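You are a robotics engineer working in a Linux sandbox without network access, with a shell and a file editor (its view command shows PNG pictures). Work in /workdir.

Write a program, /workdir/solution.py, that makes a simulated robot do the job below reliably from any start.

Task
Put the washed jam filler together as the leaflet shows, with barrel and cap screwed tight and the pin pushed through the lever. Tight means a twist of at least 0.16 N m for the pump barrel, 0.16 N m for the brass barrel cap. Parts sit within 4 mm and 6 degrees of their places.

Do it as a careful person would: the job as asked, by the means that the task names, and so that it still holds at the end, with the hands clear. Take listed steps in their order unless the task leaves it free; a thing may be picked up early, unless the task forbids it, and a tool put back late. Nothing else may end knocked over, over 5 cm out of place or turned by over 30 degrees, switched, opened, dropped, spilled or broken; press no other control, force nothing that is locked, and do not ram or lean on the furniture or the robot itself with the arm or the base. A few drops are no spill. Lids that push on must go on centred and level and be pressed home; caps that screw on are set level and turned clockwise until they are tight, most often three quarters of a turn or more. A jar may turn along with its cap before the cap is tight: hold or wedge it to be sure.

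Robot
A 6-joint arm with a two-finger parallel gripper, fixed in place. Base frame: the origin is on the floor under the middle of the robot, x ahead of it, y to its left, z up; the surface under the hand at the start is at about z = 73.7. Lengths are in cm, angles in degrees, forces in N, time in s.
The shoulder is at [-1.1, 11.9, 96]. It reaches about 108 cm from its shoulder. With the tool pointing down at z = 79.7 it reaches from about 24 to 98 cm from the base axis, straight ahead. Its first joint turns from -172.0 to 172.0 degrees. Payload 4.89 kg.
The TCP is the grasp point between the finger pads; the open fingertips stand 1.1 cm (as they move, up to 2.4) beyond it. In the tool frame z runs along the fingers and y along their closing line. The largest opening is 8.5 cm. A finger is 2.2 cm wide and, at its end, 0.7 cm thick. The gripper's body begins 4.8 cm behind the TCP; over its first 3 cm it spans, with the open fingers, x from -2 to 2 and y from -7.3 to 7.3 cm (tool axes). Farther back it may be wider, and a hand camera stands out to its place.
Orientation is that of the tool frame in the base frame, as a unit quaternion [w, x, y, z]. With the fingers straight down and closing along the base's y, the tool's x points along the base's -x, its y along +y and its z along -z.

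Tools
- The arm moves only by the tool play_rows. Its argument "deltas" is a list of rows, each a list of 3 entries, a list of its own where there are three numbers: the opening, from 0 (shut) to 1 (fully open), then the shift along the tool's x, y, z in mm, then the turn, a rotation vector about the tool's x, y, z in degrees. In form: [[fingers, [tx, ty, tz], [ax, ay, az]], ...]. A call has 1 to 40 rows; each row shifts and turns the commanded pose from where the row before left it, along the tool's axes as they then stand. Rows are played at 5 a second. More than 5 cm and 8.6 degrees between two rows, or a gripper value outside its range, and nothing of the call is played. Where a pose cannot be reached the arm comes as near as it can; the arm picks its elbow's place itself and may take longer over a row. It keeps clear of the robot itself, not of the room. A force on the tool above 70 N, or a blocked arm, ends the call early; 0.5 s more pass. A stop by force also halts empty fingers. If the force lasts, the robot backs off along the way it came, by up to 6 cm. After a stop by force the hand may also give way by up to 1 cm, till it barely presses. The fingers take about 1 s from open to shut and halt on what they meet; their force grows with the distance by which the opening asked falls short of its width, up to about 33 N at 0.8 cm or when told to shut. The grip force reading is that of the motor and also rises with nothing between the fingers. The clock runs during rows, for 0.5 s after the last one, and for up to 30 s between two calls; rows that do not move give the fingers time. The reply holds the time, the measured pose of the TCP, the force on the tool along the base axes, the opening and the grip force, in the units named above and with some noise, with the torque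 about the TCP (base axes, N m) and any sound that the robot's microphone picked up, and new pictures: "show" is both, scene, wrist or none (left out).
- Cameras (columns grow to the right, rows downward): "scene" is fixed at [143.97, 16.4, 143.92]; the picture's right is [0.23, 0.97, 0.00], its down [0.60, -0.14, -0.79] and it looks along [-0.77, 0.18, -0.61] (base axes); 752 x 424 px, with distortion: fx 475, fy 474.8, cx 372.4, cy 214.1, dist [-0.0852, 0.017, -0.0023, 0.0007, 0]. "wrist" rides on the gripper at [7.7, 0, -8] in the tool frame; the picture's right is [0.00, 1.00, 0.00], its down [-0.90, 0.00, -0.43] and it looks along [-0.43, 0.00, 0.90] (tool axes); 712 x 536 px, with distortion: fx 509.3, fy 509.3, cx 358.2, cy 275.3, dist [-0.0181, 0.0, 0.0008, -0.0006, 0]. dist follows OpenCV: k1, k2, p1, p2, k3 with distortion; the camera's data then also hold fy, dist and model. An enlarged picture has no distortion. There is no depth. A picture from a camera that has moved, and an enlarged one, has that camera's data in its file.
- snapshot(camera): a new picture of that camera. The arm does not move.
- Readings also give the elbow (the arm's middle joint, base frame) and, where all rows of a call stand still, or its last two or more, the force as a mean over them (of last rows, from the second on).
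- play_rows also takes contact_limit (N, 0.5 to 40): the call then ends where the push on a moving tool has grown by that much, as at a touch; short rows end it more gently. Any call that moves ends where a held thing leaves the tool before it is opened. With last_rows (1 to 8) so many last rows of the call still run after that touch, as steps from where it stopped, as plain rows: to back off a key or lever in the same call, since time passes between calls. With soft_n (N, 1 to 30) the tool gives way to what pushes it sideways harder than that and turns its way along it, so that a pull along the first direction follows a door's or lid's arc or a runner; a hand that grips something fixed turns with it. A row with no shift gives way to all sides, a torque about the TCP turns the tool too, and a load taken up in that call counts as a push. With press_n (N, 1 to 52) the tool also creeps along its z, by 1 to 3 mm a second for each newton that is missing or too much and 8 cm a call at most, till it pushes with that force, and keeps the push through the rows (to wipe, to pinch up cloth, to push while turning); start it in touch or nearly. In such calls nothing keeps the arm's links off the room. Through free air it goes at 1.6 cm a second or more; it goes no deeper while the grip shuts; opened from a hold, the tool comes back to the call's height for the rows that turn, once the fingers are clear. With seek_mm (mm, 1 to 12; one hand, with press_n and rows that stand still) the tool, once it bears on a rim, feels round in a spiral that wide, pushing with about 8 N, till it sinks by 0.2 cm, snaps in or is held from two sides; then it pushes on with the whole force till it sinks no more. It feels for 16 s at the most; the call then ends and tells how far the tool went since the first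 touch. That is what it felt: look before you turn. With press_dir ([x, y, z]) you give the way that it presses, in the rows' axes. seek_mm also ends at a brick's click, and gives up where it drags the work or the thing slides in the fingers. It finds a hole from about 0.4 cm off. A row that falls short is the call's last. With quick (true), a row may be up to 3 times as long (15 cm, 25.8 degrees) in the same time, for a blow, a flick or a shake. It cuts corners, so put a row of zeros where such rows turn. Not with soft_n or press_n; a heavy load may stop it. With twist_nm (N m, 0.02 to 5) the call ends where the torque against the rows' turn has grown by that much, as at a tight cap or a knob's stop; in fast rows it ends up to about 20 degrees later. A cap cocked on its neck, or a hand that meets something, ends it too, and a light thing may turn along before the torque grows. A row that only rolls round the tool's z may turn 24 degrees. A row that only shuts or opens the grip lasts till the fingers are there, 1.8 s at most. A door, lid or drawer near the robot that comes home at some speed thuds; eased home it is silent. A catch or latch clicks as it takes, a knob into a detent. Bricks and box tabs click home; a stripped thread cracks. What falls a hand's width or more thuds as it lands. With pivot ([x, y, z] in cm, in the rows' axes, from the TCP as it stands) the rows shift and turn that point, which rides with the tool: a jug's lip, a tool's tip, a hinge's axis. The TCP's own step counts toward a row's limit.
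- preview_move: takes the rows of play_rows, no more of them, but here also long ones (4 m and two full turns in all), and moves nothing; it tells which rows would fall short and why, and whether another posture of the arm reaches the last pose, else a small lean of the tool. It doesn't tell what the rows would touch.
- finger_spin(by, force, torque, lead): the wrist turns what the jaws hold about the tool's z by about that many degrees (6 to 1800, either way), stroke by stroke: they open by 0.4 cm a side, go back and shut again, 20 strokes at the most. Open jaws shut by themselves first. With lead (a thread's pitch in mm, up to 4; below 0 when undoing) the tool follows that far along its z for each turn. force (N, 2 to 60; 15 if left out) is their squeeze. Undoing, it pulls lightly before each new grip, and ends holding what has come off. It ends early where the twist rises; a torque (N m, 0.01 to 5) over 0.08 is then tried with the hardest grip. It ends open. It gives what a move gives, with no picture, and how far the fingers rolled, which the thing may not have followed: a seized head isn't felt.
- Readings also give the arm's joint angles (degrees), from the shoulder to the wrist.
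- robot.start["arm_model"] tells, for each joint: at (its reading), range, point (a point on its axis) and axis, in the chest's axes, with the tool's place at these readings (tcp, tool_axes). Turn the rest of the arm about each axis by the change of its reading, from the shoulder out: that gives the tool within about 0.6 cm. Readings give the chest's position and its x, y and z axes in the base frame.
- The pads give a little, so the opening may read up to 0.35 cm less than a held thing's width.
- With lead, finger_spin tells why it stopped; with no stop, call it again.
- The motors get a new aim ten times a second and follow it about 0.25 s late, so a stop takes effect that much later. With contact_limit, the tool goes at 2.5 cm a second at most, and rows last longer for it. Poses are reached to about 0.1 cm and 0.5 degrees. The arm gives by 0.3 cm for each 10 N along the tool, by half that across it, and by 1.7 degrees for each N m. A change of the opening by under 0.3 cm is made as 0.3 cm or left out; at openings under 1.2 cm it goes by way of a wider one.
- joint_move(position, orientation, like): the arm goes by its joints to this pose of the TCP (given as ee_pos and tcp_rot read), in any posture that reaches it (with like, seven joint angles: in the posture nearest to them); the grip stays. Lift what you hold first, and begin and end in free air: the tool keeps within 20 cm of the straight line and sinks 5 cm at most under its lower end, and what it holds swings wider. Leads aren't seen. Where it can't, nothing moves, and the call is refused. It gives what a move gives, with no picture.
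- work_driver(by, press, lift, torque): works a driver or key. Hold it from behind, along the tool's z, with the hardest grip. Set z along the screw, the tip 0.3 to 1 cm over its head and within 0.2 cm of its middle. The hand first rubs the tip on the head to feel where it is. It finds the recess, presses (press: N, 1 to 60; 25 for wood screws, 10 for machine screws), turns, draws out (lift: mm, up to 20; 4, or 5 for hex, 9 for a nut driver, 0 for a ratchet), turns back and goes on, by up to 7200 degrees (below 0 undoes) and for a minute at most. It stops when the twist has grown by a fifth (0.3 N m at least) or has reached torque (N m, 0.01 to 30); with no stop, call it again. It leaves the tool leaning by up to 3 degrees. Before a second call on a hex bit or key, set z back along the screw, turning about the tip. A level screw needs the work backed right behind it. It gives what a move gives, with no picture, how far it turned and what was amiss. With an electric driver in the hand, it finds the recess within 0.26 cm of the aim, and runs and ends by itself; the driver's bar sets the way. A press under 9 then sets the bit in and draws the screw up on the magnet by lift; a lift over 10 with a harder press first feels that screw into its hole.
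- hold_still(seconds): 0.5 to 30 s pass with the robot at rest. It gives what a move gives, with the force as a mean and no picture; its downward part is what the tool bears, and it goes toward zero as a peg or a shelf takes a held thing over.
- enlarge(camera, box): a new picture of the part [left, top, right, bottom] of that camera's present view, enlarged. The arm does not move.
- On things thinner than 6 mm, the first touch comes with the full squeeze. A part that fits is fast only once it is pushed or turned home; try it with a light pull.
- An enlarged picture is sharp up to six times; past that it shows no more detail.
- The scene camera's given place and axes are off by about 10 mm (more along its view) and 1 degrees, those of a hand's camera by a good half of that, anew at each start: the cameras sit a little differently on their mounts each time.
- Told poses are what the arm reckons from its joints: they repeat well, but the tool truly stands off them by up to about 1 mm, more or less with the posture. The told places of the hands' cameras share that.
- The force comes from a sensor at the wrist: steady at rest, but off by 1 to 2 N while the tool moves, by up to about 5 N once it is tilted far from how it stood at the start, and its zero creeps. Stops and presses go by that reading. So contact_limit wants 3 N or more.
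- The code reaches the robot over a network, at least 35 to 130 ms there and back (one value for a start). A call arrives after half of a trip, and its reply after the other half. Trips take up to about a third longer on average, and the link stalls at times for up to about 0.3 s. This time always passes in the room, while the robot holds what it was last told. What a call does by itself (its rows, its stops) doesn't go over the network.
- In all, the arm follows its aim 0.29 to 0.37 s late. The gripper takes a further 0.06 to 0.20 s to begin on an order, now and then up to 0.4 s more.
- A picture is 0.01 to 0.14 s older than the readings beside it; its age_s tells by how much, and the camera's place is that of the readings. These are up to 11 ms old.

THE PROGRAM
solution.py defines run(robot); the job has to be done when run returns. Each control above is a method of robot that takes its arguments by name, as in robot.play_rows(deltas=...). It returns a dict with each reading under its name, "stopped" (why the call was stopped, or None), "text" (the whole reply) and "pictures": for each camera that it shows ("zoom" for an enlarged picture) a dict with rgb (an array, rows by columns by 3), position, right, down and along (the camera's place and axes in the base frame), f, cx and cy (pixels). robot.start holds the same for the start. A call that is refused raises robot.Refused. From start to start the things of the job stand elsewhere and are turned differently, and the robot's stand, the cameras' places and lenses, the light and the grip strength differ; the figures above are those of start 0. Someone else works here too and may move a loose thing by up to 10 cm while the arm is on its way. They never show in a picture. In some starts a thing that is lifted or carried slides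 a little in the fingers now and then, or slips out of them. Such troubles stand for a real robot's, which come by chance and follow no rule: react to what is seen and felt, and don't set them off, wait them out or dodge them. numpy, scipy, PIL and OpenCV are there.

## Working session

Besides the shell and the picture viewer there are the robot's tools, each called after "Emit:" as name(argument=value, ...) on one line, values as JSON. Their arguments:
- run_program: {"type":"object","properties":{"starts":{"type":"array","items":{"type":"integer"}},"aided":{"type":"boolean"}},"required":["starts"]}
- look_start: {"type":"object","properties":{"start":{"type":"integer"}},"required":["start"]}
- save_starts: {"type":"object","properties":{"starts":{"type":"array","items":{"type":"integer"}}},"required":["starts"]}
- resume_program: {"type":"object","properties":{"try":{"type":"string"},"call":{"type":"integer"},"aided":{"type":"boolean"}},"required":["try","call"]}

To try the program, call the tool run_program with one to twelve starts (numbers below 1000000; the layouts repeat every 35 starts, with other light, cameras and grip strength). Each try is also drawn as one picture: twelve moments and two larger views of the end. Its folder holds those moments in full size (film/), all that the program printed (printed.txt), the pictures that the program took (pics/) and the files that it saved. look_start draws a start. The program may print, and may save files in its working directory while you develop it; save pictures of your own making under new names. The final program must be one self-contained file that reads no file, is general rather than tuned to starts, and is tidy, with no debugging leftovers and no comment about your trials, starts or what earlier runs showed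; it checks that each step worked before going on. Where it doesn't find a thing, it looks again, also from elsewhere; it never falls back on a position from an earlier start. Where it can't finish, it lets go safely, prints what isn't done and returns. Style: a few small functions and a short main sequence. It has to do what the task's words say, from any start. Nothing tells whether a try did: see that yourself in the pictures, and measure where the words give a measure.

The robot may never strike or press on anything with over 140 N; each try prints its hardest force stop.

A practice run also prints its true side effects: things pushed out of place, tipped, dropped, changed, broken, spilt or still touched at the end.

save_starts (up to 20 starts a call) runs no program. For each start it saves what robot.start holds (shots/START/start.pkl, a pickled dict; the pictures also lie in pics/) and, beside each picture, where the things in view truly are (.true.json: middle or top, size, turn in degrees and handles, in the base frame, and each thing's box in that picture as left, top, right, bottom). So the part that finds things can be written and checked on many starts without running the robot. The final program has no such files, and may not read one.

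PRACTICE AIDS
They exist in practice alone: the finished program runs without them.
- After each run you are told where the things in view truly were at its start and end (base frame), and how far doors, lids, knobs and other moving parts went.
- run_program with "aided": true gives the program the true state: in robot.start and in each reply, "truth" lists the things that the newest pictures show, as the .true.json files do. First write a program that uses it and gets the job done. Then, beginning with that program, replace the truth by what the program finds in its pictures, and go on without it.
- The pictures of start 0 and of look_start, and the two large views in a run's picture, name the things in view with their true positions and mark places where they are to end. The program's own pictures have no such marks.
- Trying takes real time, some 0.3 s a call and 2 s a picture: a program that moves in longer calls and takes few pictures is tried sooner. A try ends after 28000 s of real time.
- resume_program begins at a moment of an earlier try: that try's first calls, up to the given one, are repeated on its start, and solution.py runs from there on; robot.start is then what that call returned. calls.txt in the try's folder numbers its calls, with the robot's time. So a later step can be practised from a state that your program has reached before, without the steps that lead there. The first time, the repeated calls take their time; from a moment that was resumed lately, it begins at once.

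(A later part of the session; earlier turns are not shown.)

```bash
cd /workdir && cat src/a_geometry.py src/d_arm.py src/e_parts.py
```

```text
"""Puts the jam filler together. Lengths are in cm, angles in degrees, forces in N.

Every part has a small solid model. The models are fitted to the edges in the cameras' pictures to
tell where a part lies or how it sits in the fingers, and they keep the arm's moves clear.
"""
import collections
import contextlib
import copy
import functools
import itertools

import cv2
import numpy as np
from scipy.spatial.transform import Rotation

X, Y, Z = np.eye(3)


class Failed(Exception):
    """A step did not work out."""


class Lost(Failed):
    """A part was not found anywhere on the table."""


# ---------------------------------------------------------------- poses

def unit(v):
    return np.asarray(v, float) / (np.linalg.norm(v, axis=-1, keepdims=True) + 1e-12)


def pose(rotation=np.eye(3), place=(0, 0, 0)):
    T = np.eye(4)
    T[:3, :3], T[:3, 3] = rotation, place
    return T


def shift(*place):
    return pose(place=np.hstack(place))


def turn(axis, degrees, about=(0, 0, 0)):
    R = cv2.Rodrigues(unit(axis) * np.radians(degrees))[0]
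    return pose(R, about - R @ about)


def inv(T):
    return pose(T[:3, :3].T, -T[:3, :3].T @ T[:3, 3])


def apply(T, points):
    return np.asarray(points) @ T[:3, :3].T + T[:3, 3]


def rotvec(T):
    return Rotation.from_matrix(T[:3, :3]).as_rotvec()


def angle(a, b):
    return float(np.degrees(np.arccos(np.clip(unit(a) @ unit(b), -1, 1))))


def apart(A, B):
    """Distance and angle between two poses."""
    cosine = (np.sum(A[:3, :3] * B[:3, :3]) - 1) / 2
    return np.linalg.norm(A[:3, 3] - B[:3, 3]), np.degrees(np.arccos(np.clip(cosine, -1, 1)))


def heading(degrees):
    return np.array([np.cos(np.radians(degrees)), np.sin(np.radians(degrees)), 0])


def frame(place, z, y):
    """The pose with this z axis and a y axis as near to y as can be."""
    x = unit(np.cross(y, z))
    return pose(np.c_[x, np.cross(unit(z), x), unit(z)], place)


def swing(a, b, about=(0, 0, 0)):
    """The least turn that takes direction a to direction b."""
    return turn(np.cross(a, b) + 1e-9 * np.cross(a, [1, 2, 3]), angle(a, b), about)


def upright(T):
    return swing(T[:3, 2], Z, T[:3, 3]) @ T


def between(A, B, step, step_degrees):
    """Poses on the straight way from A (left out) to B."""
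    length, degrees = apart(A, B)
    count, axis = int(max(length / step, degrees / step_degrees)) + 1, rotvec(inv(A) @ B)
    return [shift((B - A)[:3, 3] * k) @ A @ turn(axis, degrees * k) for k in np.arange(1, count + 1) / count]


# ---------------------------------------------------------------- solids

class Solid:
    """A profile of (radius, height) points, anticlockwise, swept round a point or a rectangle."""

    def __init__(self, profile, colour, half=(0, 0), at=np.eye(4), drawn=True):
        self.profile, self.half = np.array(profile, float), np.array(half, float)
        self.colour, self.at, self.back, self.drawn = colour, at, inv(at), drawn
        self.sides = np.roll(self.profile, -1, 0) - self.profile
        self.normals = unit(self.sides[:, ::-1] * [1, -1])
        low, high = self.profile.min(0), self.profile.max(0)
        self.middle = apply(at, [0, 0, (low[1] + high[1]) / 2])
        self.radius = np.hypot(np.linalg.norm(half) + high[0], (high[1] - low[1]) / 2)

    def _field(self):
        """The signed distance to the profile, as a table with its first cell and cell size."""
        cell = max(0.02, np.ptp(self.profile, axis=0).max() / 400)
        low = np.array([0, self.profile[:, 1].min()]) - 0.5
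        corners = np.where((self.profile[:, :1] == 0) & [True, False], -1, self.profile)
        inside = np.zeros(((self.profile.max(0) + 0.5 - low) / cell).astype(int)[::-1], np.uint8)
        cv2.fillPoly(inside, [np.round((corners - low) / cell).astype(np.int32)], 1)
        depth = np.maximum(cv2.distanceTransform(inside, cv2.DIST_L2, 5) - 1, 0)
        return (cv2.distanceTransform(1 - inside, cv2.DIST_L2, 5) - depth) * cell, low, cell

    def distance(self, points):
        table, low, cell = self._field
        p = apply(self.back, points)
        out = np.maximum(np.abs(p[:, :2]) - self.half, 0)
        r, z = (np.hypot(out[:, 0], out[:, 1]) - low[0]) / cell, (p[:, 2] - low[1]) / cell
        i, j = np.minimum(r, table.shape[1] - 1), np.clip(z, 0, table.shape[0] - 1)
        near = table[(j + 0.5).astype(int), (i + 0.5).astype(int)]
        beyond = np.hypot(r - i, z - j) * cell
        return np.where(beyond > 0, np.sqrt(near ** 2 + beyond * (beyond + 1)), near)

    def ring(self, radius, spacing):
        """Points of the swept outline at this radius, and their outward directions."""
        count = max(4, 4 * round(2 * np.pi * radius / spacing / 4))
        a = (np.arange(count) + 0.5) * 2 * np.pi / count
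        outward = np.c_[np.cos(a), np.sin(a)]
        feet, outward = [np.sign(outward) * self.half], [outward]
        for k, sign in itertools.product((0, 1), (-1, 1)):
            count = round(2 * self.half[1 - k] / spacing)
            along = ((np.arange(count) + 0.5) / max(count, 1) * 2 - 1)[:, None] * np.eye(2)[1 - k]
            feet.append((along + sign * np.eye(2)[k]) * self.half)
            outward.append(np.tile(sign * np.eye(2)[k], (count, 1)))
        return np.vstack(feet) + radius * np.vstack(outward), np.vstack(outward)

    @functools.lru_cache(256)
    def skin(self, spacing, start=0.0):
        """Points all over the surface, and their normals."""
        points, normals = [np.zeros((0, 3))], [np.zeros((0, 3))]
        for corner, side, normal in zip(self.profile, self.sides, self.normals):
            count = int(np.ceil(np.linalg.norm(side) / spacing - start))
            for r, z in corner + np.outer((np.arange(count) + start) / max(count, 1), side):
                if r > 0:
                    xy, out = self.ring(r, spacing)
                    points.append(np.c_[xy, np.full(len(xy), z)])
                    normals.append(np.c_[out * normal[0], np.full(len(xy), normal[1])])
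            if (corner[0] == 0) != (corner[0] + side[0] == 0):
                x, y = np.meshgrid(*[np.linspace(-h, h, int(2 * h / spacing) + 3)[1:-1] for h in self.half])
                points.append(np.c_[x.ravel(), y.ravel(), np.full(x.size, corner[1])])
                normals.append(np.tile([0, 0, normal[1]], (x.size, 1)))
        return apply(self.at, np.vstack(points)), np.vstack(normals) @ self.at[:3, :3].T

    @functools.lru_cache(256)
    def _rims(self, spacing):
        """Per point of the profile's swept corners: place, tangent, both normals, sharpness."""
        rows = []
        for (r, z), after, before in zip(self.profile, self.normals, np.roll(self.normals, 1, 0)):
            if r > 0:
                xy, out = self.ring(r, spacing if self.half.any() else min(spacing, r * 0.6))
                one = np.ones(len(xy))
                row = np.c_[xy, z * one, -out[:, 1], out[:, 0], 0 * one, out * before[0], before[1] * one,
                            out * after[0], after[1] * one, (before @ after < 0.8) * one]
                rows.append(row[4:] if self.half.any() and r < spacing else row)
        return np.split(np.vstack(rows), [3, 6, 9, 12], axis=1)

    def edges(self, eye, spacing):
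        """Points and tangents of the creases and outlines that face the eye."""
        eye = apply(self.back, eye)
        p, tangent, before, after, sharp = self._rims(spacing)
        one, other = np.sum((eye - p) * before, 1) > 0, np.sum((eye - p) * after, 1) > 0
        keep = (one != other) | (one & (sharp[:, 0] > 0))
        points, tangents = [p[keep]], [tangent[keep]]
        feet = {(a * self.half[0], b * self.half[1]) for a in (-1, 1) for b in (-1, 1)}
        for corner, side, normal in zip(self.profile, self.sides, self.normals):
            count = round(np.hypot(*side) / spacing)
            if count == 0 or abs(normal[0]) < 0.1 or corner[0] == 0:
                continue
            r, z = (corner + np.outer((np.arange(count) + 0.5) / count, side)).T
            for foot, sign in itertools.product(feet, (-1, 1)):
                ex, ey = eye[:2] - foot
                cosine = (corner @ normal - eye[2] * normal[1]) / (normal[0] * np.hypot(ex, ey) + 1e-9)
                if abs(cosine) < 1:
                    a = np.arctan2(ey, ex) + sign * np.arccos(cosine)
                    out = np.array([np.cos(a), np.sin(a)])
                    if min(out * foot) >= 0:
                        points.append(np.column_stack([foot + r[:, None] * out, z]))
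                        tangents.append(np.tile(unit([*(out * side[0]), side[1]]), (count, 1)))
        return apply(self.at, np.vstack(points)), np.vstack(tangents) @ self.at[:3, :3].T


def rod(outline, colour, **more):
    """A turned solid without a bore."""
    return Solid([(0, outline[0][1]), *outline, (0, outline[-1][1])], colour, **more)


def tube(inner, outer, low, high, colour, **more):
    return Solid([(inner, low), (outer, low), (outer, high), (inner, high)], colour, **more)


def block(xs, ys, zs, colour, bevel=0.0, at=np.eye(4), drawn=True):
    r, low, high = bevel or 0.03, min(zs), max(zs)
    arc = [(r * np.cos(a), r - r * np.sin(a)) for a in np.radians([90, 60, 30, 0])] if bevel else [(r, 0)]
    return rod([(a, low + b) for a, b in arc] + [(a, high - b) for a, b in arc[::-1]], colour, drawn=drawn,
               half=(np.ptp(xs) / 2 - r, np.ptp(ys) / 2 - r), at=at @ shift(np.mean(xs), np.mean(ys), 0))


class Shape:
    """Solids that are fixed to each other."""

    def __init__(self, *solids):
        self.solids = solids
        points = self.points(1.0)
        self.middle = (points.min(0) + points.max(0)) / 2
        self.radius = np.linalg.norm(points - self.middle, axis=1).max()
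        self.spacing = np.clip(round(self.radius / 25, 2), 0.12, 0.4)

    def edge_count(self):
        """How many edge points a free view of it has."""
        return len(self.edges(self.middle + [30, 20, 40], self.spacing)[0])

    @functools.lru_cache(128)
    def points(self, spacing):
        return np.vstack([solid.skin(spacing)[0] for solid in self.solids])

    def distance(self, points):
        return np.min([solid.distance(points) for solid in self.solids], axis=0)

    def hides(self, points, eye):
        """Which points lie behind this shape as seen from the eye."""
        ray = unit(eye - points)
        nearest = np.sum((self.middle - points) * ray, 1)
        chord = self.radius ** 2 - np.sum((points + ray * nearest[:, None] - self.middle) ** 2, 1)
        half = np.sqrt(np.maximum(chord, 0))
        gone = np.maximum(nearest - half, 0.08)
        end = np.minimum(nearest + half, np.linalg.norm(eye - points, axis=1))
        hidden, live = np.zeros(len(points), bool), np.flatnonzero(gone < end)
        while len(live):
            d = self.distance(points[live] + ray[live] * gone[live, None])
            hidden[live] = d < -0.015
            gone[live] += np.maximum(d, np.clip(gone[live] * 0.3, 0.06, 0.25))
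            live = live[~hidden[live] & (gone[live] < end[live])]
        return hidden

    def edges(self, eye, spacing):
        found = [solid.edges(eye, spacing) for solid in self.solids if solid.drawn]
        points, tangents = (np.vstack(column) for column in zip(*found))
        seen = ~self.hides(points, eye)
        return points[seen], tangents[seen]


# ---------------------------------------------------------------- the arm

SHOULDER = np.array([6.0, 0, 96])
UPPER_ARM, FOREARM, WRIST_SIDE, WRIST, HAND = 42.5, 39.2, 13.4, 10.0, 24.22
JOINT_RANGES = np.array([[-165, 165], [-90, 108], [14, 160], [-60, 268], [20, 160], [-171, 171]])
RISE = np.array([0, -1, 0, -1, 0, 0])  # raises the arm and keeps the tool's attitude
CIRCLE = np.array([heading(a)[:2] for a in range(0, 360, 20)])
OPEN = 8.5
GIVE = 0.04  # cm for each newton of a press


def joints_for(T):
    """The joint angles that put the tool at this pose with the elbow up, or None."""
    z = T[:3, 2]
    centre = T[:3, 3] - HAND * z - SHOULDER
    if np.hypot(*centre[:2]) < 20:
        return None
    q1 = np.arctan2(centre[1], centre[0]) - np.arcsin(WRIST_SIDE / np.hypot(*centre[:2]))
    plane = np.array([[np.cos(q1), np.sin(q1), 0], [-np.sin(q1), np.cos(q1), 0], Z])
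    (x, y, z), centre = T[:3, :3].T @ plane.T, plane @ centre
    link = unit([-z[2], 0, z[0]])
    out, _, up = centre - WRIST * link
    cosine = (out ** 2 + up ** 2 - UPPER_ARM ** 2 - FOREARM ** 2) / (2 * UPPER_ARM * FOREARM)
    q3 = np.arccos(np.clip(cosine, -1, 1))
    q2 = np.arctan2(out, up) - np.arctan2(FOREARM * np.sin(q3), UPPER_ARM + FOREARM * cosine)
    q = np.degrees([q1, q2, q3, q2 + q3 + np.arctan2(link[2], link[0]), np.arccos(np.clip(z[1], -1, 1)),
                    np.arctan2(y @ link, -x @ link)])
    return q if np.all((q > JOINT_RANGES[:, 0]) & (q < JOINT_RANGES[:, 1])) else None


def arm_at(joints):
    """The tool's pose, and balls (x, y, z, radius) that enclose the arm's links and its elbow's drum."""
    q1, q2, q3, q4, q5, q6 = np.radians(joints)
    out, side, pitch = heading(joints[0]), heading(joints[0] + 90), q2 + q3 - q4
    link, down = out * np.cos(pitch) - Z * np.sin(pitch), -out * np.sin(pitch) - Z * np.cos(pitch)
    z, across = side * np.cos(q5) + down * np.sin(q5), side * np.sin(q5) - down * np.cos(q5)
    elbow = SHOULDER + UPPER_ARM * (out * np.sin(q2) + Z * np.cos(q2))
    wrist = elbow + FOREARM * (out * np.sin(q2 + q3) + Z * np.cos(q2 + q3))
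    centre = wrist + WRIST_SIDE * side + WRIST * link
    links = [(SHOULDER + 13.8 * side, elbow + 13.8 * side, 6.0, 16), (elbow - side, elbow + 20 * side, 7.0, 2),
             (elbow + 0.7 * side, wrist + 0.7 * side + 3 * unit(wrist - elbow), 6.0, 16),
             (wrist - 4 * side, wrist + WRIST_SIDE * side, 5.7, 7), (centre - 14 * link, centre, 5.6, 6),
             (centre - 4 * z, centre + 5 * z, 5.2, 4)]
    rim = elbow + 7.5 * CIRCLE @ [out, Z]
    balls = np.vstack([balls_on(np.linspace(a, b, count), radius) for a, b, radius, count in links]
                      + [balls_on(rim + offset * side, 2.6) for offset in range(-4, 21, 3)])
    axes = [across * np.sin(q6) - link * np.cos(q6), across * np.cos(q6) + link * np.sin(q6), z]
    return pose(np.transpose(axes), centre + HAND * z), balls


def own_distance(joints, points):
    """How far the points are from the space that the robot keeps free round its shoulder and upper arm."""
    hinge = SHOULDER + 13.8 * heading(joints[0] + 90)
    elbow = hinge + UPPER_ARM * apply(turn(hinge - SHOULDER, joints[1]), Z)
    core = np.vstack([np.linspace(SHOULDER, hinge, 3), np.linspace(hinge, elbow, 9), SHOULDER - 8 * Z])
    return np.linalg.norm(points[:, None] - core, axis=2) - 12


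def balls_on(points, radius):
    return np.c_[points, np.full(len(points), radius)]


@functools.lru_cache(128)
def hand_balls(gap):
    return np.vstack([balls_on(PALM.points(1.5), 0.7)] + [
        balls_on(solid.skin(0.4)[0], 0) if solid.drawn else balls_on(solid.skin(0.8)[0], 0.1)
        for solid in fingers(gap).solids])


def within_ranges(joints):
    return np.clip(joints, *(JOINT_RANGES + [-3, 3]).T)


def ladder(joints):
    """This posture and ever higher ones: straight up as far as the arm reaches, then by the shoulder."""
    T, rungs = arm_at(joints)[0], [joints]
    for height in (3, 7, 12, 18, 25, 33, 42):
        higher = joints_for(shift(height * Z) @ T)
        rungs.append(within_ranges(rungs[-1] + 5 * RISE) if higher is None else higher)
    return rungs


def joint_way(a, b, step):
    """Joint angles from a (left out) to b, so that no point of the hand goes farther than step at a time."""
    poses = [arm_at(q)[0] for q in np.linspace(a, b, 7)]
    length, degrees = 6 * np.max([apart(*pair) for pair in zip(poses, poses[1:])], axis=0)
    return list(np.linspace(a, b, int(max(length, degrees * 0.53) / step) + 2)[1:])


class Arm:
    """The robot's controls, and its latest readings."""

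    def __init__(self, robot):
        self.robot, self.opening, self.preload = robot, robot.start["finger_gap"], np.zeros(3)
        self.read(robot.start)

    def read(self, reply):
        w, x, y, z = reply["tcp_rot"]
        self.T = pose(Rotation.from_quat([x, y, z, w]).as_matrix(), reply["ee_pos"])
        self.joints = np.delete(reply["joint angles"], 2)
        self.gap, self.force, self.torque = reply["finger_gap"], np.array(reply["force"]), np.array(reply["torque"])
        return reply

    @property
    def aim(self):
        """The commanded pose: after a press it lies deeper than the tool."""
        return shift(self.preload) @ self.T

    def follow(self, poses, **options):
        """Plays the poses as rows. Returns why the arm stopped early, or None."""
        for first in range(0, len(poses), 40):
            chunk = poses[first:first + 40]
            steps = [inv(a) @ b for a, b in zip([self.aim] + chunk, chunk)]
            rows = [[float(np.clip(self.opening / OPEN, 0, 1)), (10 * step[:3, 3]).tolist(),
                     np.degrees(rotvec(step)).tolist()] for step in steps]
            try:
                stopped = self.read(self.robot.play_rows(deltas=rows, **options))["stopped"]
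            except self.robot.Refused as refusal:
                raise Failed(f"a move was refused ({refusal})") from refusal
            self.preload = np.zeros(3)
            if stopped:
                return stopped
        return None

    def line(self, goal, step=2.0, **options):
        return self.follow(between(self.T, goal, step, 6) + [goal], **options)

    def feel(self, goal, step=0.5, limit=5):
        """Goes slowly and straight to the goal. Returns whether a touch ended the move."""
        return bool(self.line(goal, step, contact_limit=limit))

    def press(self, way, force, **options):
        self.follow([self.aim] * 8, press_n=force, press_dir=(way @ self.T[:3, :3]).tolist(), **options)
        self.preload = GIVE * force * way

    def grip(self, opening):
        if abs(opening - self.opening) > 0.1:
            self.opening, preload = opening, self.preload
            self.follow([self.aim] * 3)
            self.preload = preload

    def rest(self):
        self.read(self.robot.hold_still(seconds=1))

    def picture(self, camera, box=None):
        height, width = self.robot.start["pictures"][camera]["rgb"].shape[:2]
        return self.robot.enlarge(camera=camera, box=box or [0, 0, width, height])["pictures"]["zoom"]


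# ---------------------------------------------------------------- how things lie, are held and go in

UPRIGHT, LYING, FLAT, UPSIDE_DOWN = np.eye(4), turn(Y, 90), turn(X, 90), turn(Y, 180)
ROUND, TWO_FOLD = range(0, 360, 10), (0, 180)
ON_RACK = (-0.2, 1.6)
ASKEW = (0.5, 0.5, 0.8, 10, 10, 5)  # the doubt about a fallen thing's pose
Grip = collections.namedtuple("Grip", "T width cost")


def pinches(points, width, bites, pitches, roll=0, cost=0.0):
    """Grips in a part's frame. Pitch 0 comes from its top end; the fingertips pass the point by the bite."""
    return [Grip(turn(Z, roll) @ shift(point) @ turn(Y, 180 + pitch) @ shift(0, 0, bite - fingertip(width)),
                 width, cost + 2 * (bites[0] - bite)) for point in points for bite in bites for pitch in pitches]


def side_pinches(heights, width, depths, roll=0, cost=0.0):
    """Grips across a thin part that lies low. The pads' leading corners pass its axis by the depth."""
    grips = []
    for (rank, height), depth, lean, flip in itertools.product(enumerate(heights), depths, both_ways(0, 14, 28, 42, 54), TWO_FOLD):
        slope, side = np.tan(np.radians(abs(lean) + 0.01)), np.sign(lean + 0.01)
        touch = min(depth * (slope + 1 / slope), 2.2 * np.hypot(1, slope))
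        corner = shift(depth, 0, height + side * (touch / 2 - depth * slope))
        grips.append(Grip(turn(Z, roll) @ corner @ turn(Y, 90 + lean) @ shift(1.1 * side, 0, -fingertip(width)) @ turn(Z, flip),
                          width, cost + 0.4 * rank + 3 * (depths[0] - depth)))
    return grips


def both_ways(*pitches):
    return sorted({sign * pitch for pitch in pitches for sign in (-1, 1)}, key=abs)


class Thing:
    """Something on the table: the attitudes it is usually found in, and how high over the table."""

    def __init__(self, name, shape, usual=(UPRIGHT,), lifts=(0,), symmetry=(0,), unusual=()):
        self.name, self.shape, self.lifts, self.symmetry = name, shape, lifts, symmetry
        self.usual = [resting(shape, T) for T in usual]
        self.rests = self.usual + [resting(shape, T) for T in unusual]
        self.rolls = (0, 90) if symmetry is TWO_FOLD else (0,)
        self.slants = [resting(shape, turn(Y, pitch) @ turn(Z, roll)) for pitch in range(0, 181, 18) for roll in self.rolls]
        lean = 6 if lifts is ON_RACK else 0.15
        self.doubt = (0.5, 0.5, 0.03 + max(lifts) / 2, lean, lean, 5)

    def is_round(self, rest):
        """Whether it looks the same from all sides in this attitude."""
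        return self.symmetry is ROUND and abs(rest[2, 2]) > 0.98

    def lookalikes(self, T):
        """This pose, and those that it is easily taken for from afar."""
        return [T @ turn(X, flip, self.shape.middle) @ turn(Z, roll) for flip in TWO_FOLD for roll in self.rolls]

    def equivalents(self, T):
        """All poses that are the same as this one, given the thing's symmetry."""
        if self.symmetry is ROUND and abs(T[2, 2]) < 0.98:
            T = frame(T[:3, 3], T[:3, 2], np.cross(Z, T[:3, 2]))
        return [T @ turn(Z, roll) for roll in self.symmetry]

    def nearest(self, T, other):
        """Of all poses that are the same as T, the one that is turned most like the other."""
        if self.symmetry is ROUND:
            return frame(T[:3, 3], T[:3, 2], other[:3, 1])
        return min(self.equivalents(T), key=lambda same: apart(same, other)[1])

    def miss(self, A, B, view=None):
        """How far apart two poses are as far as the job cares. A single view can't judge depth."""
        a, b = (apply(T, self.shape.points(1.0)) for T in (A, self.nearest(B, A)))
        misses = b - a if view is None else np.cross(b - a, unit(a - view.told[:3, 3]))[view.shows(a)]
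        return np.mean(np.linalg.norm(misses, axis=1)) if len(misses) else np.inf

    def levelled(self, T):
        """This pose, put right if it is all but one in which the thing rests on a level top."""
        if self is spring and T[2, 2] < 0:
            T = self.lookalikes(T)[1]
        for rest in () if self.lifts is ON_RACK else self.rests:
            axis = unit(T[:3, 2] * [1, 1, 0]) * np.hypot(*rest[:2, 2]) + rest[2, 2] * Z
            if angle(T[:3, 2], axis) < 4 and self.symmetry is ROUND and abs(rest[0, 2] * rest[2, 2]) < 0.01:
                return swing(T[:3, 2], axis, apply(T, self.shape.middle)) @ T
        return T


class Part(Thing):
    """A part of the filler: its seat on the base, the way out of that seat, and its grips.

    The spare grips serve only to set it down in a handier pose. It is pressed home with the push, and its
    thread takes it down the last stretch of that length.
    """

    def __init__(self, name, shape, seat, out, grips, spare_grips=(), symmetry=ROUND, push=0, thread=0, **more):
        super().__init__(name, shape, symmetry=symmetry, **more)
        self.push, self.thread = push, thread
        self.seat, self.out, self.grips, self.seating = seat, np.array(out, float), [*grips, *spare_grips], len(grips)


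FROM_TOP = both_ways(0, 12, 24, 36)

base = Thing("base", BASE, lifts=(-1.5, 1.5))
rack = Thing("drying rack", RACK)
stand = Thing("hopper stand", STAND, symmetry=ROUND)
table = Thing("table", TABLE)
leaflet = Part("leaflet", LEAFLET, None, Z,
               [grip._replace(T=BOARD @ shift(x, 30.1, -0.2) @ turn(X, -90) @ grip.T) for x in both_ways(0, 9, 19)
                for roll in TWO_FOLD for grip in pinches([-1.2 * Z], 0.35, [0.8], both_ways(0, 20, 40, 60), roll)],
               symmetry=(0,))

pan = Part("drip pan", PAN, TRAY, 0.4 * Z,
           pinches([1.2 * Z], 5.56, [0.6, 0.35], FROM_TOP, roll=90),
           pinches([1.2 * Z], 7.18, [0.6], FROM_TOP, cost=1.5) + pinches([0.6 * Z], 7.18, [0.6], [180], cost=1.5)
           + pinches([(x, 0, 0.9) for x in (-1.5, 1.5)], 5.56, [0], both_ways(45, 90, 135, 150, 180), roll=90, cost=1),
           symmetry=TWO_FOLD, unusual=[UPSIDE_DOWN, FLAT])
nozzle = Part("nozzle", NOZZLE, PORT @ shift(0, 0, -2.2), -2.2 * Y,
              side_pinches([3.6], 2.28, [0.8, 0.5]) + side_pinches([5.7, 7.2], 0.86, [0.8, 0.5, 0.25], cost=0.6),
              side_pinches([0.7], 1.18, [0.5], cost=2) + side_pinches([8.6], 0.86, [0.25], cost=2),
              push=7, usual=[LYING], lifts=ON_RACK)
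valve = Part("valve", VALVE, shift(0, 0, 5.9), 1.2 * Z,
             pinches([2.5 * Z], 1.2, [0.6, 0.3], FROM_TOP) + side_pinches([2.75, 3.1], 1.2, [0.4, 0.2], cost=1),
             side_pinches([1.35], 2.42, [0.5], cost=2), unusual=[turn(Y, 110), turn(Y, 70)])
spring = Part("spring", SPRING, shift(0, 0, 7.08), 2 * Z,
              pinches([2.2 * Z], 3.7, [0.9], FROM_TOP) + pinches([2 * Z], 3.7, [0.7], both_ways(40, 50), cost=0.5),
              pinches([1.8 * Z], 3.7, [0.7], both_ways(70, 90, 110, 135, 180)), unusual=[LYING])
barrel = Part("barrel", BARREL, shift(0, 0, 5.9), 4.8 * Z, pinches([5 * Z], 4.9, [0.9], [0]),
              pinches([4 * Z], 4.9, [1.3], both_ways(25, 35, 45, 55, 70, 90, 110, 135)),
              thread=0.66, usual=[LYING], unusual=[UPRIGHT, UPSIDE_DOWN])
piston = Part("piston", PISTON, shift(0, 0, 10.75), 2.3 * Z,
              pinches([4.4 * Z], 1.2, [1], FROM_TOP) + side_pinches([4.2], 1.2, [0.6, 0.3], cost=1),
              pinches([0.8 * Z], 3.9, [0.6], both_ways(90, 135, 160), cost=1),
              unusual=[LYING, turn(Y, 108)])
cap = Part("cap", CAP, shift(0, 0, 11.8), 4.6 * Z, pinches([0.9 * Z], 5.56, [0.6], [0]),
           pinches([0.9 * Z], 5.56, [0.3, 0], both_ways(0, 12, 24, 36, 45, 90), cost=0.6)
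           + pinches([0.8 * Z], 5.56, [0.3, 0], both_ways(135, 145, 180), cost=0.6),
           thread=0.75, unusual=[UPSIDE_DOWN, LYING])
lever = Part("lever", LEVER, shift(FORK[:3, 3]) @ LYING, 2.2 * Z,
             side_pinches([6.2, 7.8, 4.6, 9.2, 2.8], 0.96, [0.55, 0.3]),
             side_pinches([6.2, 9.2, 3.2], 1.18, [0.45, 0.2], roll=90),
             symmetry=TWO_FOLD, usual=[LYING, FLAT], lifts=ON_RACK)
pin = Part("pin", PIN, FORK @ shift(0, 0, -1.87), -3.05 * Y, side_pinches([4.45], 1.6, [0.55, 0.3, 0.15]),
           [grip._replace(T=shift(0, 0, 2.69) @ FLAT @ grip.T)
            for roll in TWO_FOLD for grip in pinches([0.6 * X, -0.6 * X], 5.38, [0.3, 0.1], [0], roll, cost=1)]
           + side_pinches([1.8, 1.0], 0.56, [0.25, 0.1], cost=3),
           push=8, usual=[LYING], lifts=ON_RACK)
hopper = Part("hopper", HOPPER, SOCKET @ shift(0, 0, 5.98), 1.4 * Z,
              pinches([(0, 5, 10.8), (0, -5, 10.8)], 0.42, [1.2], both_ways(0, 15, 30)),
              pinches([2.3 * Z], 4.8, [0.6], both_ways(100, 120, 140, 160), cost=2),
              push=5, usual=[UPRIGHT, turn(Y, 63)], lifts=(0, 0.5), unusual=[LYING, UPSIDE_DOWN])
lid = Part("lid", LID, SOCKET @ shift(0, 0, 17.36), 0.7 * Z, pinches([2.2 * Z], 2.1, [0.9, 0.6], FROM_TOP),
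           [Grip(frame((3.4 + fingertip(0.93), 0, 0.47), -X, side * Z), 0.93, 2) for side in (1, -1)],
           push=15, unusual=[turn(Y, 153), turn(Y, 30)])

ORDER = [pan, nozzle, valve, spring, barrel, piston, cap, lever, pin, hopper, lid]
THINGS = [rack, hopper, stand, lid, cap, pan, valve, lever, pin, piston, barrel, nozzle, spring]


@functools.cache
def seated_solids(part):
    return [Solid(s.profile, s.colour, s.half, part.seat @ s.at, drawn=False) for s in part.shape.solids]


def assembly(*parts):
    """The base with these parts on it. They hide it, but their own edges are not looked for."""
    return Shape(*BASE.solids, *[solid for part in parts for solid in seated_solids(part)])
```

```bash
cd /workdir && cat src/g_plan.py; cat exp/w49.py exp/why.py
```

```text
# ---------------------------------------------------------------- choosing grips

Hold = collections.namedtuple("Hold", "cost tool opening grip")
Move = collections.namedtuple("Move", "cost taking leaving stopover")
BACK_OFF = 5.0  # how far before a grip the hand comes to rest
STAND_OFF = 1.2  # how far before its seat's mouth a part comes to rest


class Station:
    """A pose of a part, and the ways in which the hand can take or leave it there."""

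    def __init__(self, bench, part, T, lift=3 * Z, count=None, rolls=(0,)):
        self.bench, self.part, self.T, self.lift = bench, part, T, lift
        self.options, self.holds = collections.defaultdict(list), {}
        whims = [bench.whim() for _ in part.grips]
        for same, roll, (k, grip) in itertools.product(part.equivalents(T), rolls, enumerate(part.grips[:count])):
            tool = same @ turn(Z, roll) @ grip.T
            joints = joints_for(tool) if tool[2, 2] < -0.4 else None
            if joints is not None:
                strain = (joints[5] / 170) ** 2 + ramp(joints[2], 35, 14) + ramp(abs(joints[4] - 90), 40, 70)
                self.options[k].append((grip.cost / 2 + (angle(tool[:3, 2], -Z) + abs(roll)) / 25 + strain + whims[k], tool))
        self.least = {k: min(ease for ease, _ in options) for k, options in self.options.items()}

    def tightness(self, tool, width, opening):
        """How near the hand comes to other things as it grips, lifts, and comes or goes empty."""
        others = self.bench.obstacles(self.part)
        stages = [(tool, width, others), (tool, opening, others + [Body(self.part.shape, self.T)]),
                  (shift(self.lift) @ tool, width, others), (tool @ shift(0, 0, -BACK_OFF), opening, others),
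                  (shift(self.lift / 2) @ tool, width, others), (tool @ shift(0, 0, -2), opening, others)]
        cost = 0
        for place, gap, bodies in stages:
            joints = joints_for(place)
            gaps = [0] if joints is None else self.bench.gaps(joints, gap, bodies)
            if min(gaps) < 0.08:
                return np.inf
            cost = max(cost, 2 * np.sum(ramp(gaps, 1.2, 0) ** 4))
        return cost

    def hold(self, k):
        """The best hold with the part's grip number k."""
        if k not in self.holds:
            grip = self.part.grips[k]
            best = Hold(np.inf, None, None, grip)
            for ease, tool in sorted(self.options[k], key=lambda option: option[0]):
                for slack, risk in ((2.0, 0), (1.2, 0.3), (0.7, 0.8)):
                    if ease + risk < best.cost - 0.3:
                        opening = min(max(grip.width + slack, 1.5), OPEN)
                        cost = ease + risk + self.tightness(tool, grip.width, opening)
                        best = Hold(cost, tool, opening, grip) if cost < best.cost else best
            self.holds[k] = best
        return self.holds[k]

    def usable(self):
        return any(self.hold(k).cost < np.inf for k in sorted(self.least, key=self.least.get))

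    def move_to(self, goal, limit=50):
        """The cost and the two holds of the best move to another station, if it costs under the limit."""
        best = (np.inf, None, None)
        for least, k in sorted((self.least[k] + goal.least[k], k) for k in self.least if k in goal.least):
            if least < limit - 0.5 and self.least[k] + goal.hold(k).cost < limit:
                cost = self.hold(k).cost + goal.hold(k).cost
                if cost < limit:
                    limit, best = cost, (cost, self.hold(k), goal.hold(k))
        return best


def unhandiness(bench, part, places):
    """How cramped, near the table's edge or hard to reach each place is for a part."""
    inside = np.min(TABLE_HALF - np.abs(apply(inv(bench.bodies[table].T), places)[:, :2]), axis=1)
    room = np.minimum(inside, bench.distance(places, part))
    stretch = np.abs(np.linalg.norm((places - SHOULDER)[:, :2], axis=1) - 68)
    return np.maximum(0, 12 - room) + np.maximum(0, stretch - 10) / 3 + 99 * (room < part.shape.radius + 0.5)


def free_spots(bench, part):
    """Places on the table with room round them, the handiest first."""
    places = bench.ground(3)
    cost = unhandiness(bench, part, places) + np.linalg.norm(places - bench.bodies[part].middle, axis=1) / 12
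    for _ in range(4):
        best = np.argmin(cost)
        if cost[best] < 99:
            yield places[best]
        cost[np.linalg.norm(places - places[best], axis=1) < 10] = 99


def is_clear(bench, part, tool, way, margin):
    """Whether the shut hand can come down to this pose, go this way and rise, touching nothing but the part."""
    postures = [joints_for(shift(move) @ tool) for move in (3 * Z, 0 * Z, way / 2, way, way + 3 * Z)]
    return all(q is not None and min(bench.gaps(q, 0, bench.obstacles(part))) > margin for q in postures)


def shoving_stroke(bench, part):
    """Where the shut fingertips come down beside a part that can't be gripped, and which way they shove it."""
    body = bench.bodies[part]
    points, ways = apply(body.T, part.shape.points(0.7)), np.array([heading(a) for a in range(0, 360, 10)])
    outward = unit((body.middle - SHOULDER) * [1, 1, 0])
    axes = [-Z] + [apply(turn(Z, aside), slant * outward) - Z for slant in (0.25, 0.4, 0.7) for aside in both_ways(0, 45)]
    for way in ways[np.argsort(unhandiness(bench, part, body.middle + 4 * ways) + [bench.whim() for _ in ways])[:22]]:
        if bench.distance(np.vstack([points + 0.4 * Z + step * way for step in (1, 2, 3, 4)]), part).min() < -0.15:
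            continue
        in_line = points[np.abs((points - body.middle) @ np.cross(Z, way)) < 1.5]
        behind = body.middle + (np.min((in_line - body.middle) @ way) - 2) * way
        for axis, yaw in itertools.product(axes, range(0, 360, 45)):
            tool = frame(behind, axis, apply(turn(Z, yaw), way)) @ shift(0, 0, -fingertip(0))
            tool = shift((points[:, 2].min() + 0.35 - apply(tool, fingers(0).points(0.4))[:, 2].min()) * Z) @ tool
            if is_clear(bench, part, tool, 4.5 * way, 0.2) and min(bench.gaps(joints_for(tool), 0, [body])) > 0.2:
                return tool, way
    return None


def lies_flat(part, T):
    """Whether this is the lever with its eye's hole upright. The fingers can't take it by its cheeks then."""
    return part is lever and abs(T[2, 1]) > 0.7


def rolling_stroke(bench, T):
    """Where the shut fingertips press on the flat lever's handle, and which way they roll it onto its edge."""
    handle, along = apply(T, 13.2 * Z), unit(T[:3, 2] * [1, 1, 0])
    for side, flip in itertools.product((1, -1), repeat=2):
        way = side * np.cross(Z, along)
        tool = frame(handle - 0.7 * way + (0.97 + fingertip(0)) * Z, -Z, flip * along)
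        swept = np.vstack([apply(T, LEVER.points(1.0)) + step * way for step in (0, 1.5, 3)])
        if is_clear(bench, lever, tool, 3 * way, 1) and bench.distance(swept, lever).min() > 1:
            return tool, way
    return None


def plan_move(bench, part):
    """Holds to take the part and to leave it, and the pose to set it down in if it needs a new grip first."""
    out = bench.bodies[base].T[:3, :3] @ (part.out + STAND_OFF * unit(part.out))
    start = Station(bench, part, bench.bodies[part].T, rolls=both_ways(0, 8, 16) if part is lever else [0])
    seat = Station(bench, part, bench.seat(part), out, part.seating)
    if not (start.usable() and seat.usable()):
        return None
    best = Move(*start.move_to(seat), None)
    for spot in free_spots(bench, part):
        if best.cost < 8 or best.stopover is not None:
            break
        stops = [Station(bench, part, shift(spot) @ turn(Z, yaw) @ rest) for rest in part.rests
                 for yaw in ([0] if part.is_round(rest) else range(0, 360, 45))]
        onward = {stop: 4 + (stop.move_to(seat)[0] if not lies_flat(part, stop.T) else 9 if rolling_stroke(bench, stop.T) else np.inf)
                  for stop in stops}
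        for _ in range(3):
            for stop in sorted(stops, key=onward.get):
                cost, taking, leaving = start.move_to(stop, min(best.cost, 50) - onward[stop])
                if taking:
                    best = Move(cost + onward[stop], taking, leaving, stop.T)
            if best.taking:
                break
            onward = {stop: min(onward[stop], *(4 + stop.move_to(via, 50 - onward[via])[0] + onward[via] for via in stops))
                      for stop in stops}
    return best if best.taking else None


def leaflet_holds(bench, T):
    """Holds to take the leaflet and to leave it at this pose."""
    return Station(bench, leaflet, bench.bodies[leaflet].T, 0 * Z).move_to(Station(bench, leaflet, T, 0 * Z))[1:]


def leaflet_aside(bench, part):
    """A near pose of the leaflet in which it leaves the arm more room to move the part, or None."""
    body = bench.bodies.pop(leaflet)
    move = plan_move(bench, part)
    bench.bodies[leaflet] = body

    def cost(T):
        holds = [move.taking] + [move.leaving] * (move.stopover is None)
        room = min(min(bench.gaps(joints_for(hold.tool), hold.opening, [Body(LEAFLET, T)])) for hold in holds)
        return apart(T, body.T)[0] - 8 * room

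    poses = [body.T @ shift(x, y, 0) for x in range(-24, 25, 2) for y in (0, -3, -6, -9)] if move else []
    for T in itertools.takewhile(lambda T: apart(T, body.T)[0] > 1, sorted(poses, key=cost)):
        path = np.vstack([apply(P, LEAFLET.points(2.0)) for P in between(body.T, T, 3, 5)])
        on_table = np.all(np.abs((inv(bench.bodies[table].T) @ T)[:2, 3]) < TABLE_HALF - 5)
        if on_table and bench.distance(path, leaflet).min() > 1 and all(leaflet_holds(bench, T)):
            return T
    return None
exec(open('/workdir/exp/why.py').read())
exec(open('/workdir/exp/cases.py').read())
V,E=replay('020_start49')
for n in (427,431):
    B=bench_of('020_start49',E[n],V); B.bodies.pop(leaflet)
    T=B.bodies[pin].T; print(apply(inv(B.bodies[rack].T)@T,[[0,0,0],[0,0,3],[0,0,5.4]]), B.bodies[rack].T[:3,3], B.bodies[table].T[2,3])
    st=Station(B,pin,T); why(B,pin,st,8)
    print([ (k,pin.grips[k].width) for k in st.options][:60])
__name__='x'
exec(open('/workdir/exp/p1.py').read())
def why(B,part,st,n=4,ks=None):
    res=[]; names={id(b):t.name for t,b in B.bodies.items()}
    for k,o in st.options.items():
        if ks and k not in ks: continue
        for e,tool in o:
            g=part.grips[k]; r=[]; op=max(g.width+.7,1.5)
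            for nm,P,w in (('shut',tool,g.width),('at',tool,op),('lift',shift(st.lift)@tool,g.width),('lift2',shift(st.lift/2)@tool,g.width),('back',tool@shift(0,0,-5),op),('back2',tool@shift(0,0,-2),op)):
                qq=joints_for(P)
                for b in B.obstacles(part)+[Body(part.shape,st.T)]*(nm=='at'): r.append((-9 if qq is None else round(float(min(B.gaps(qq,w,[b]))),2),nm,names.get(id(b),'self/ped')))
            res.append((min(r),round(angle(tool[:3,2],-Z)),k,round(e,1),joints_for(tool).round()))
    res.sort(key=lambda r:-r[0][0]); print(part.name,len(res))
    for r in res[:n]: print('    ',*r)
```

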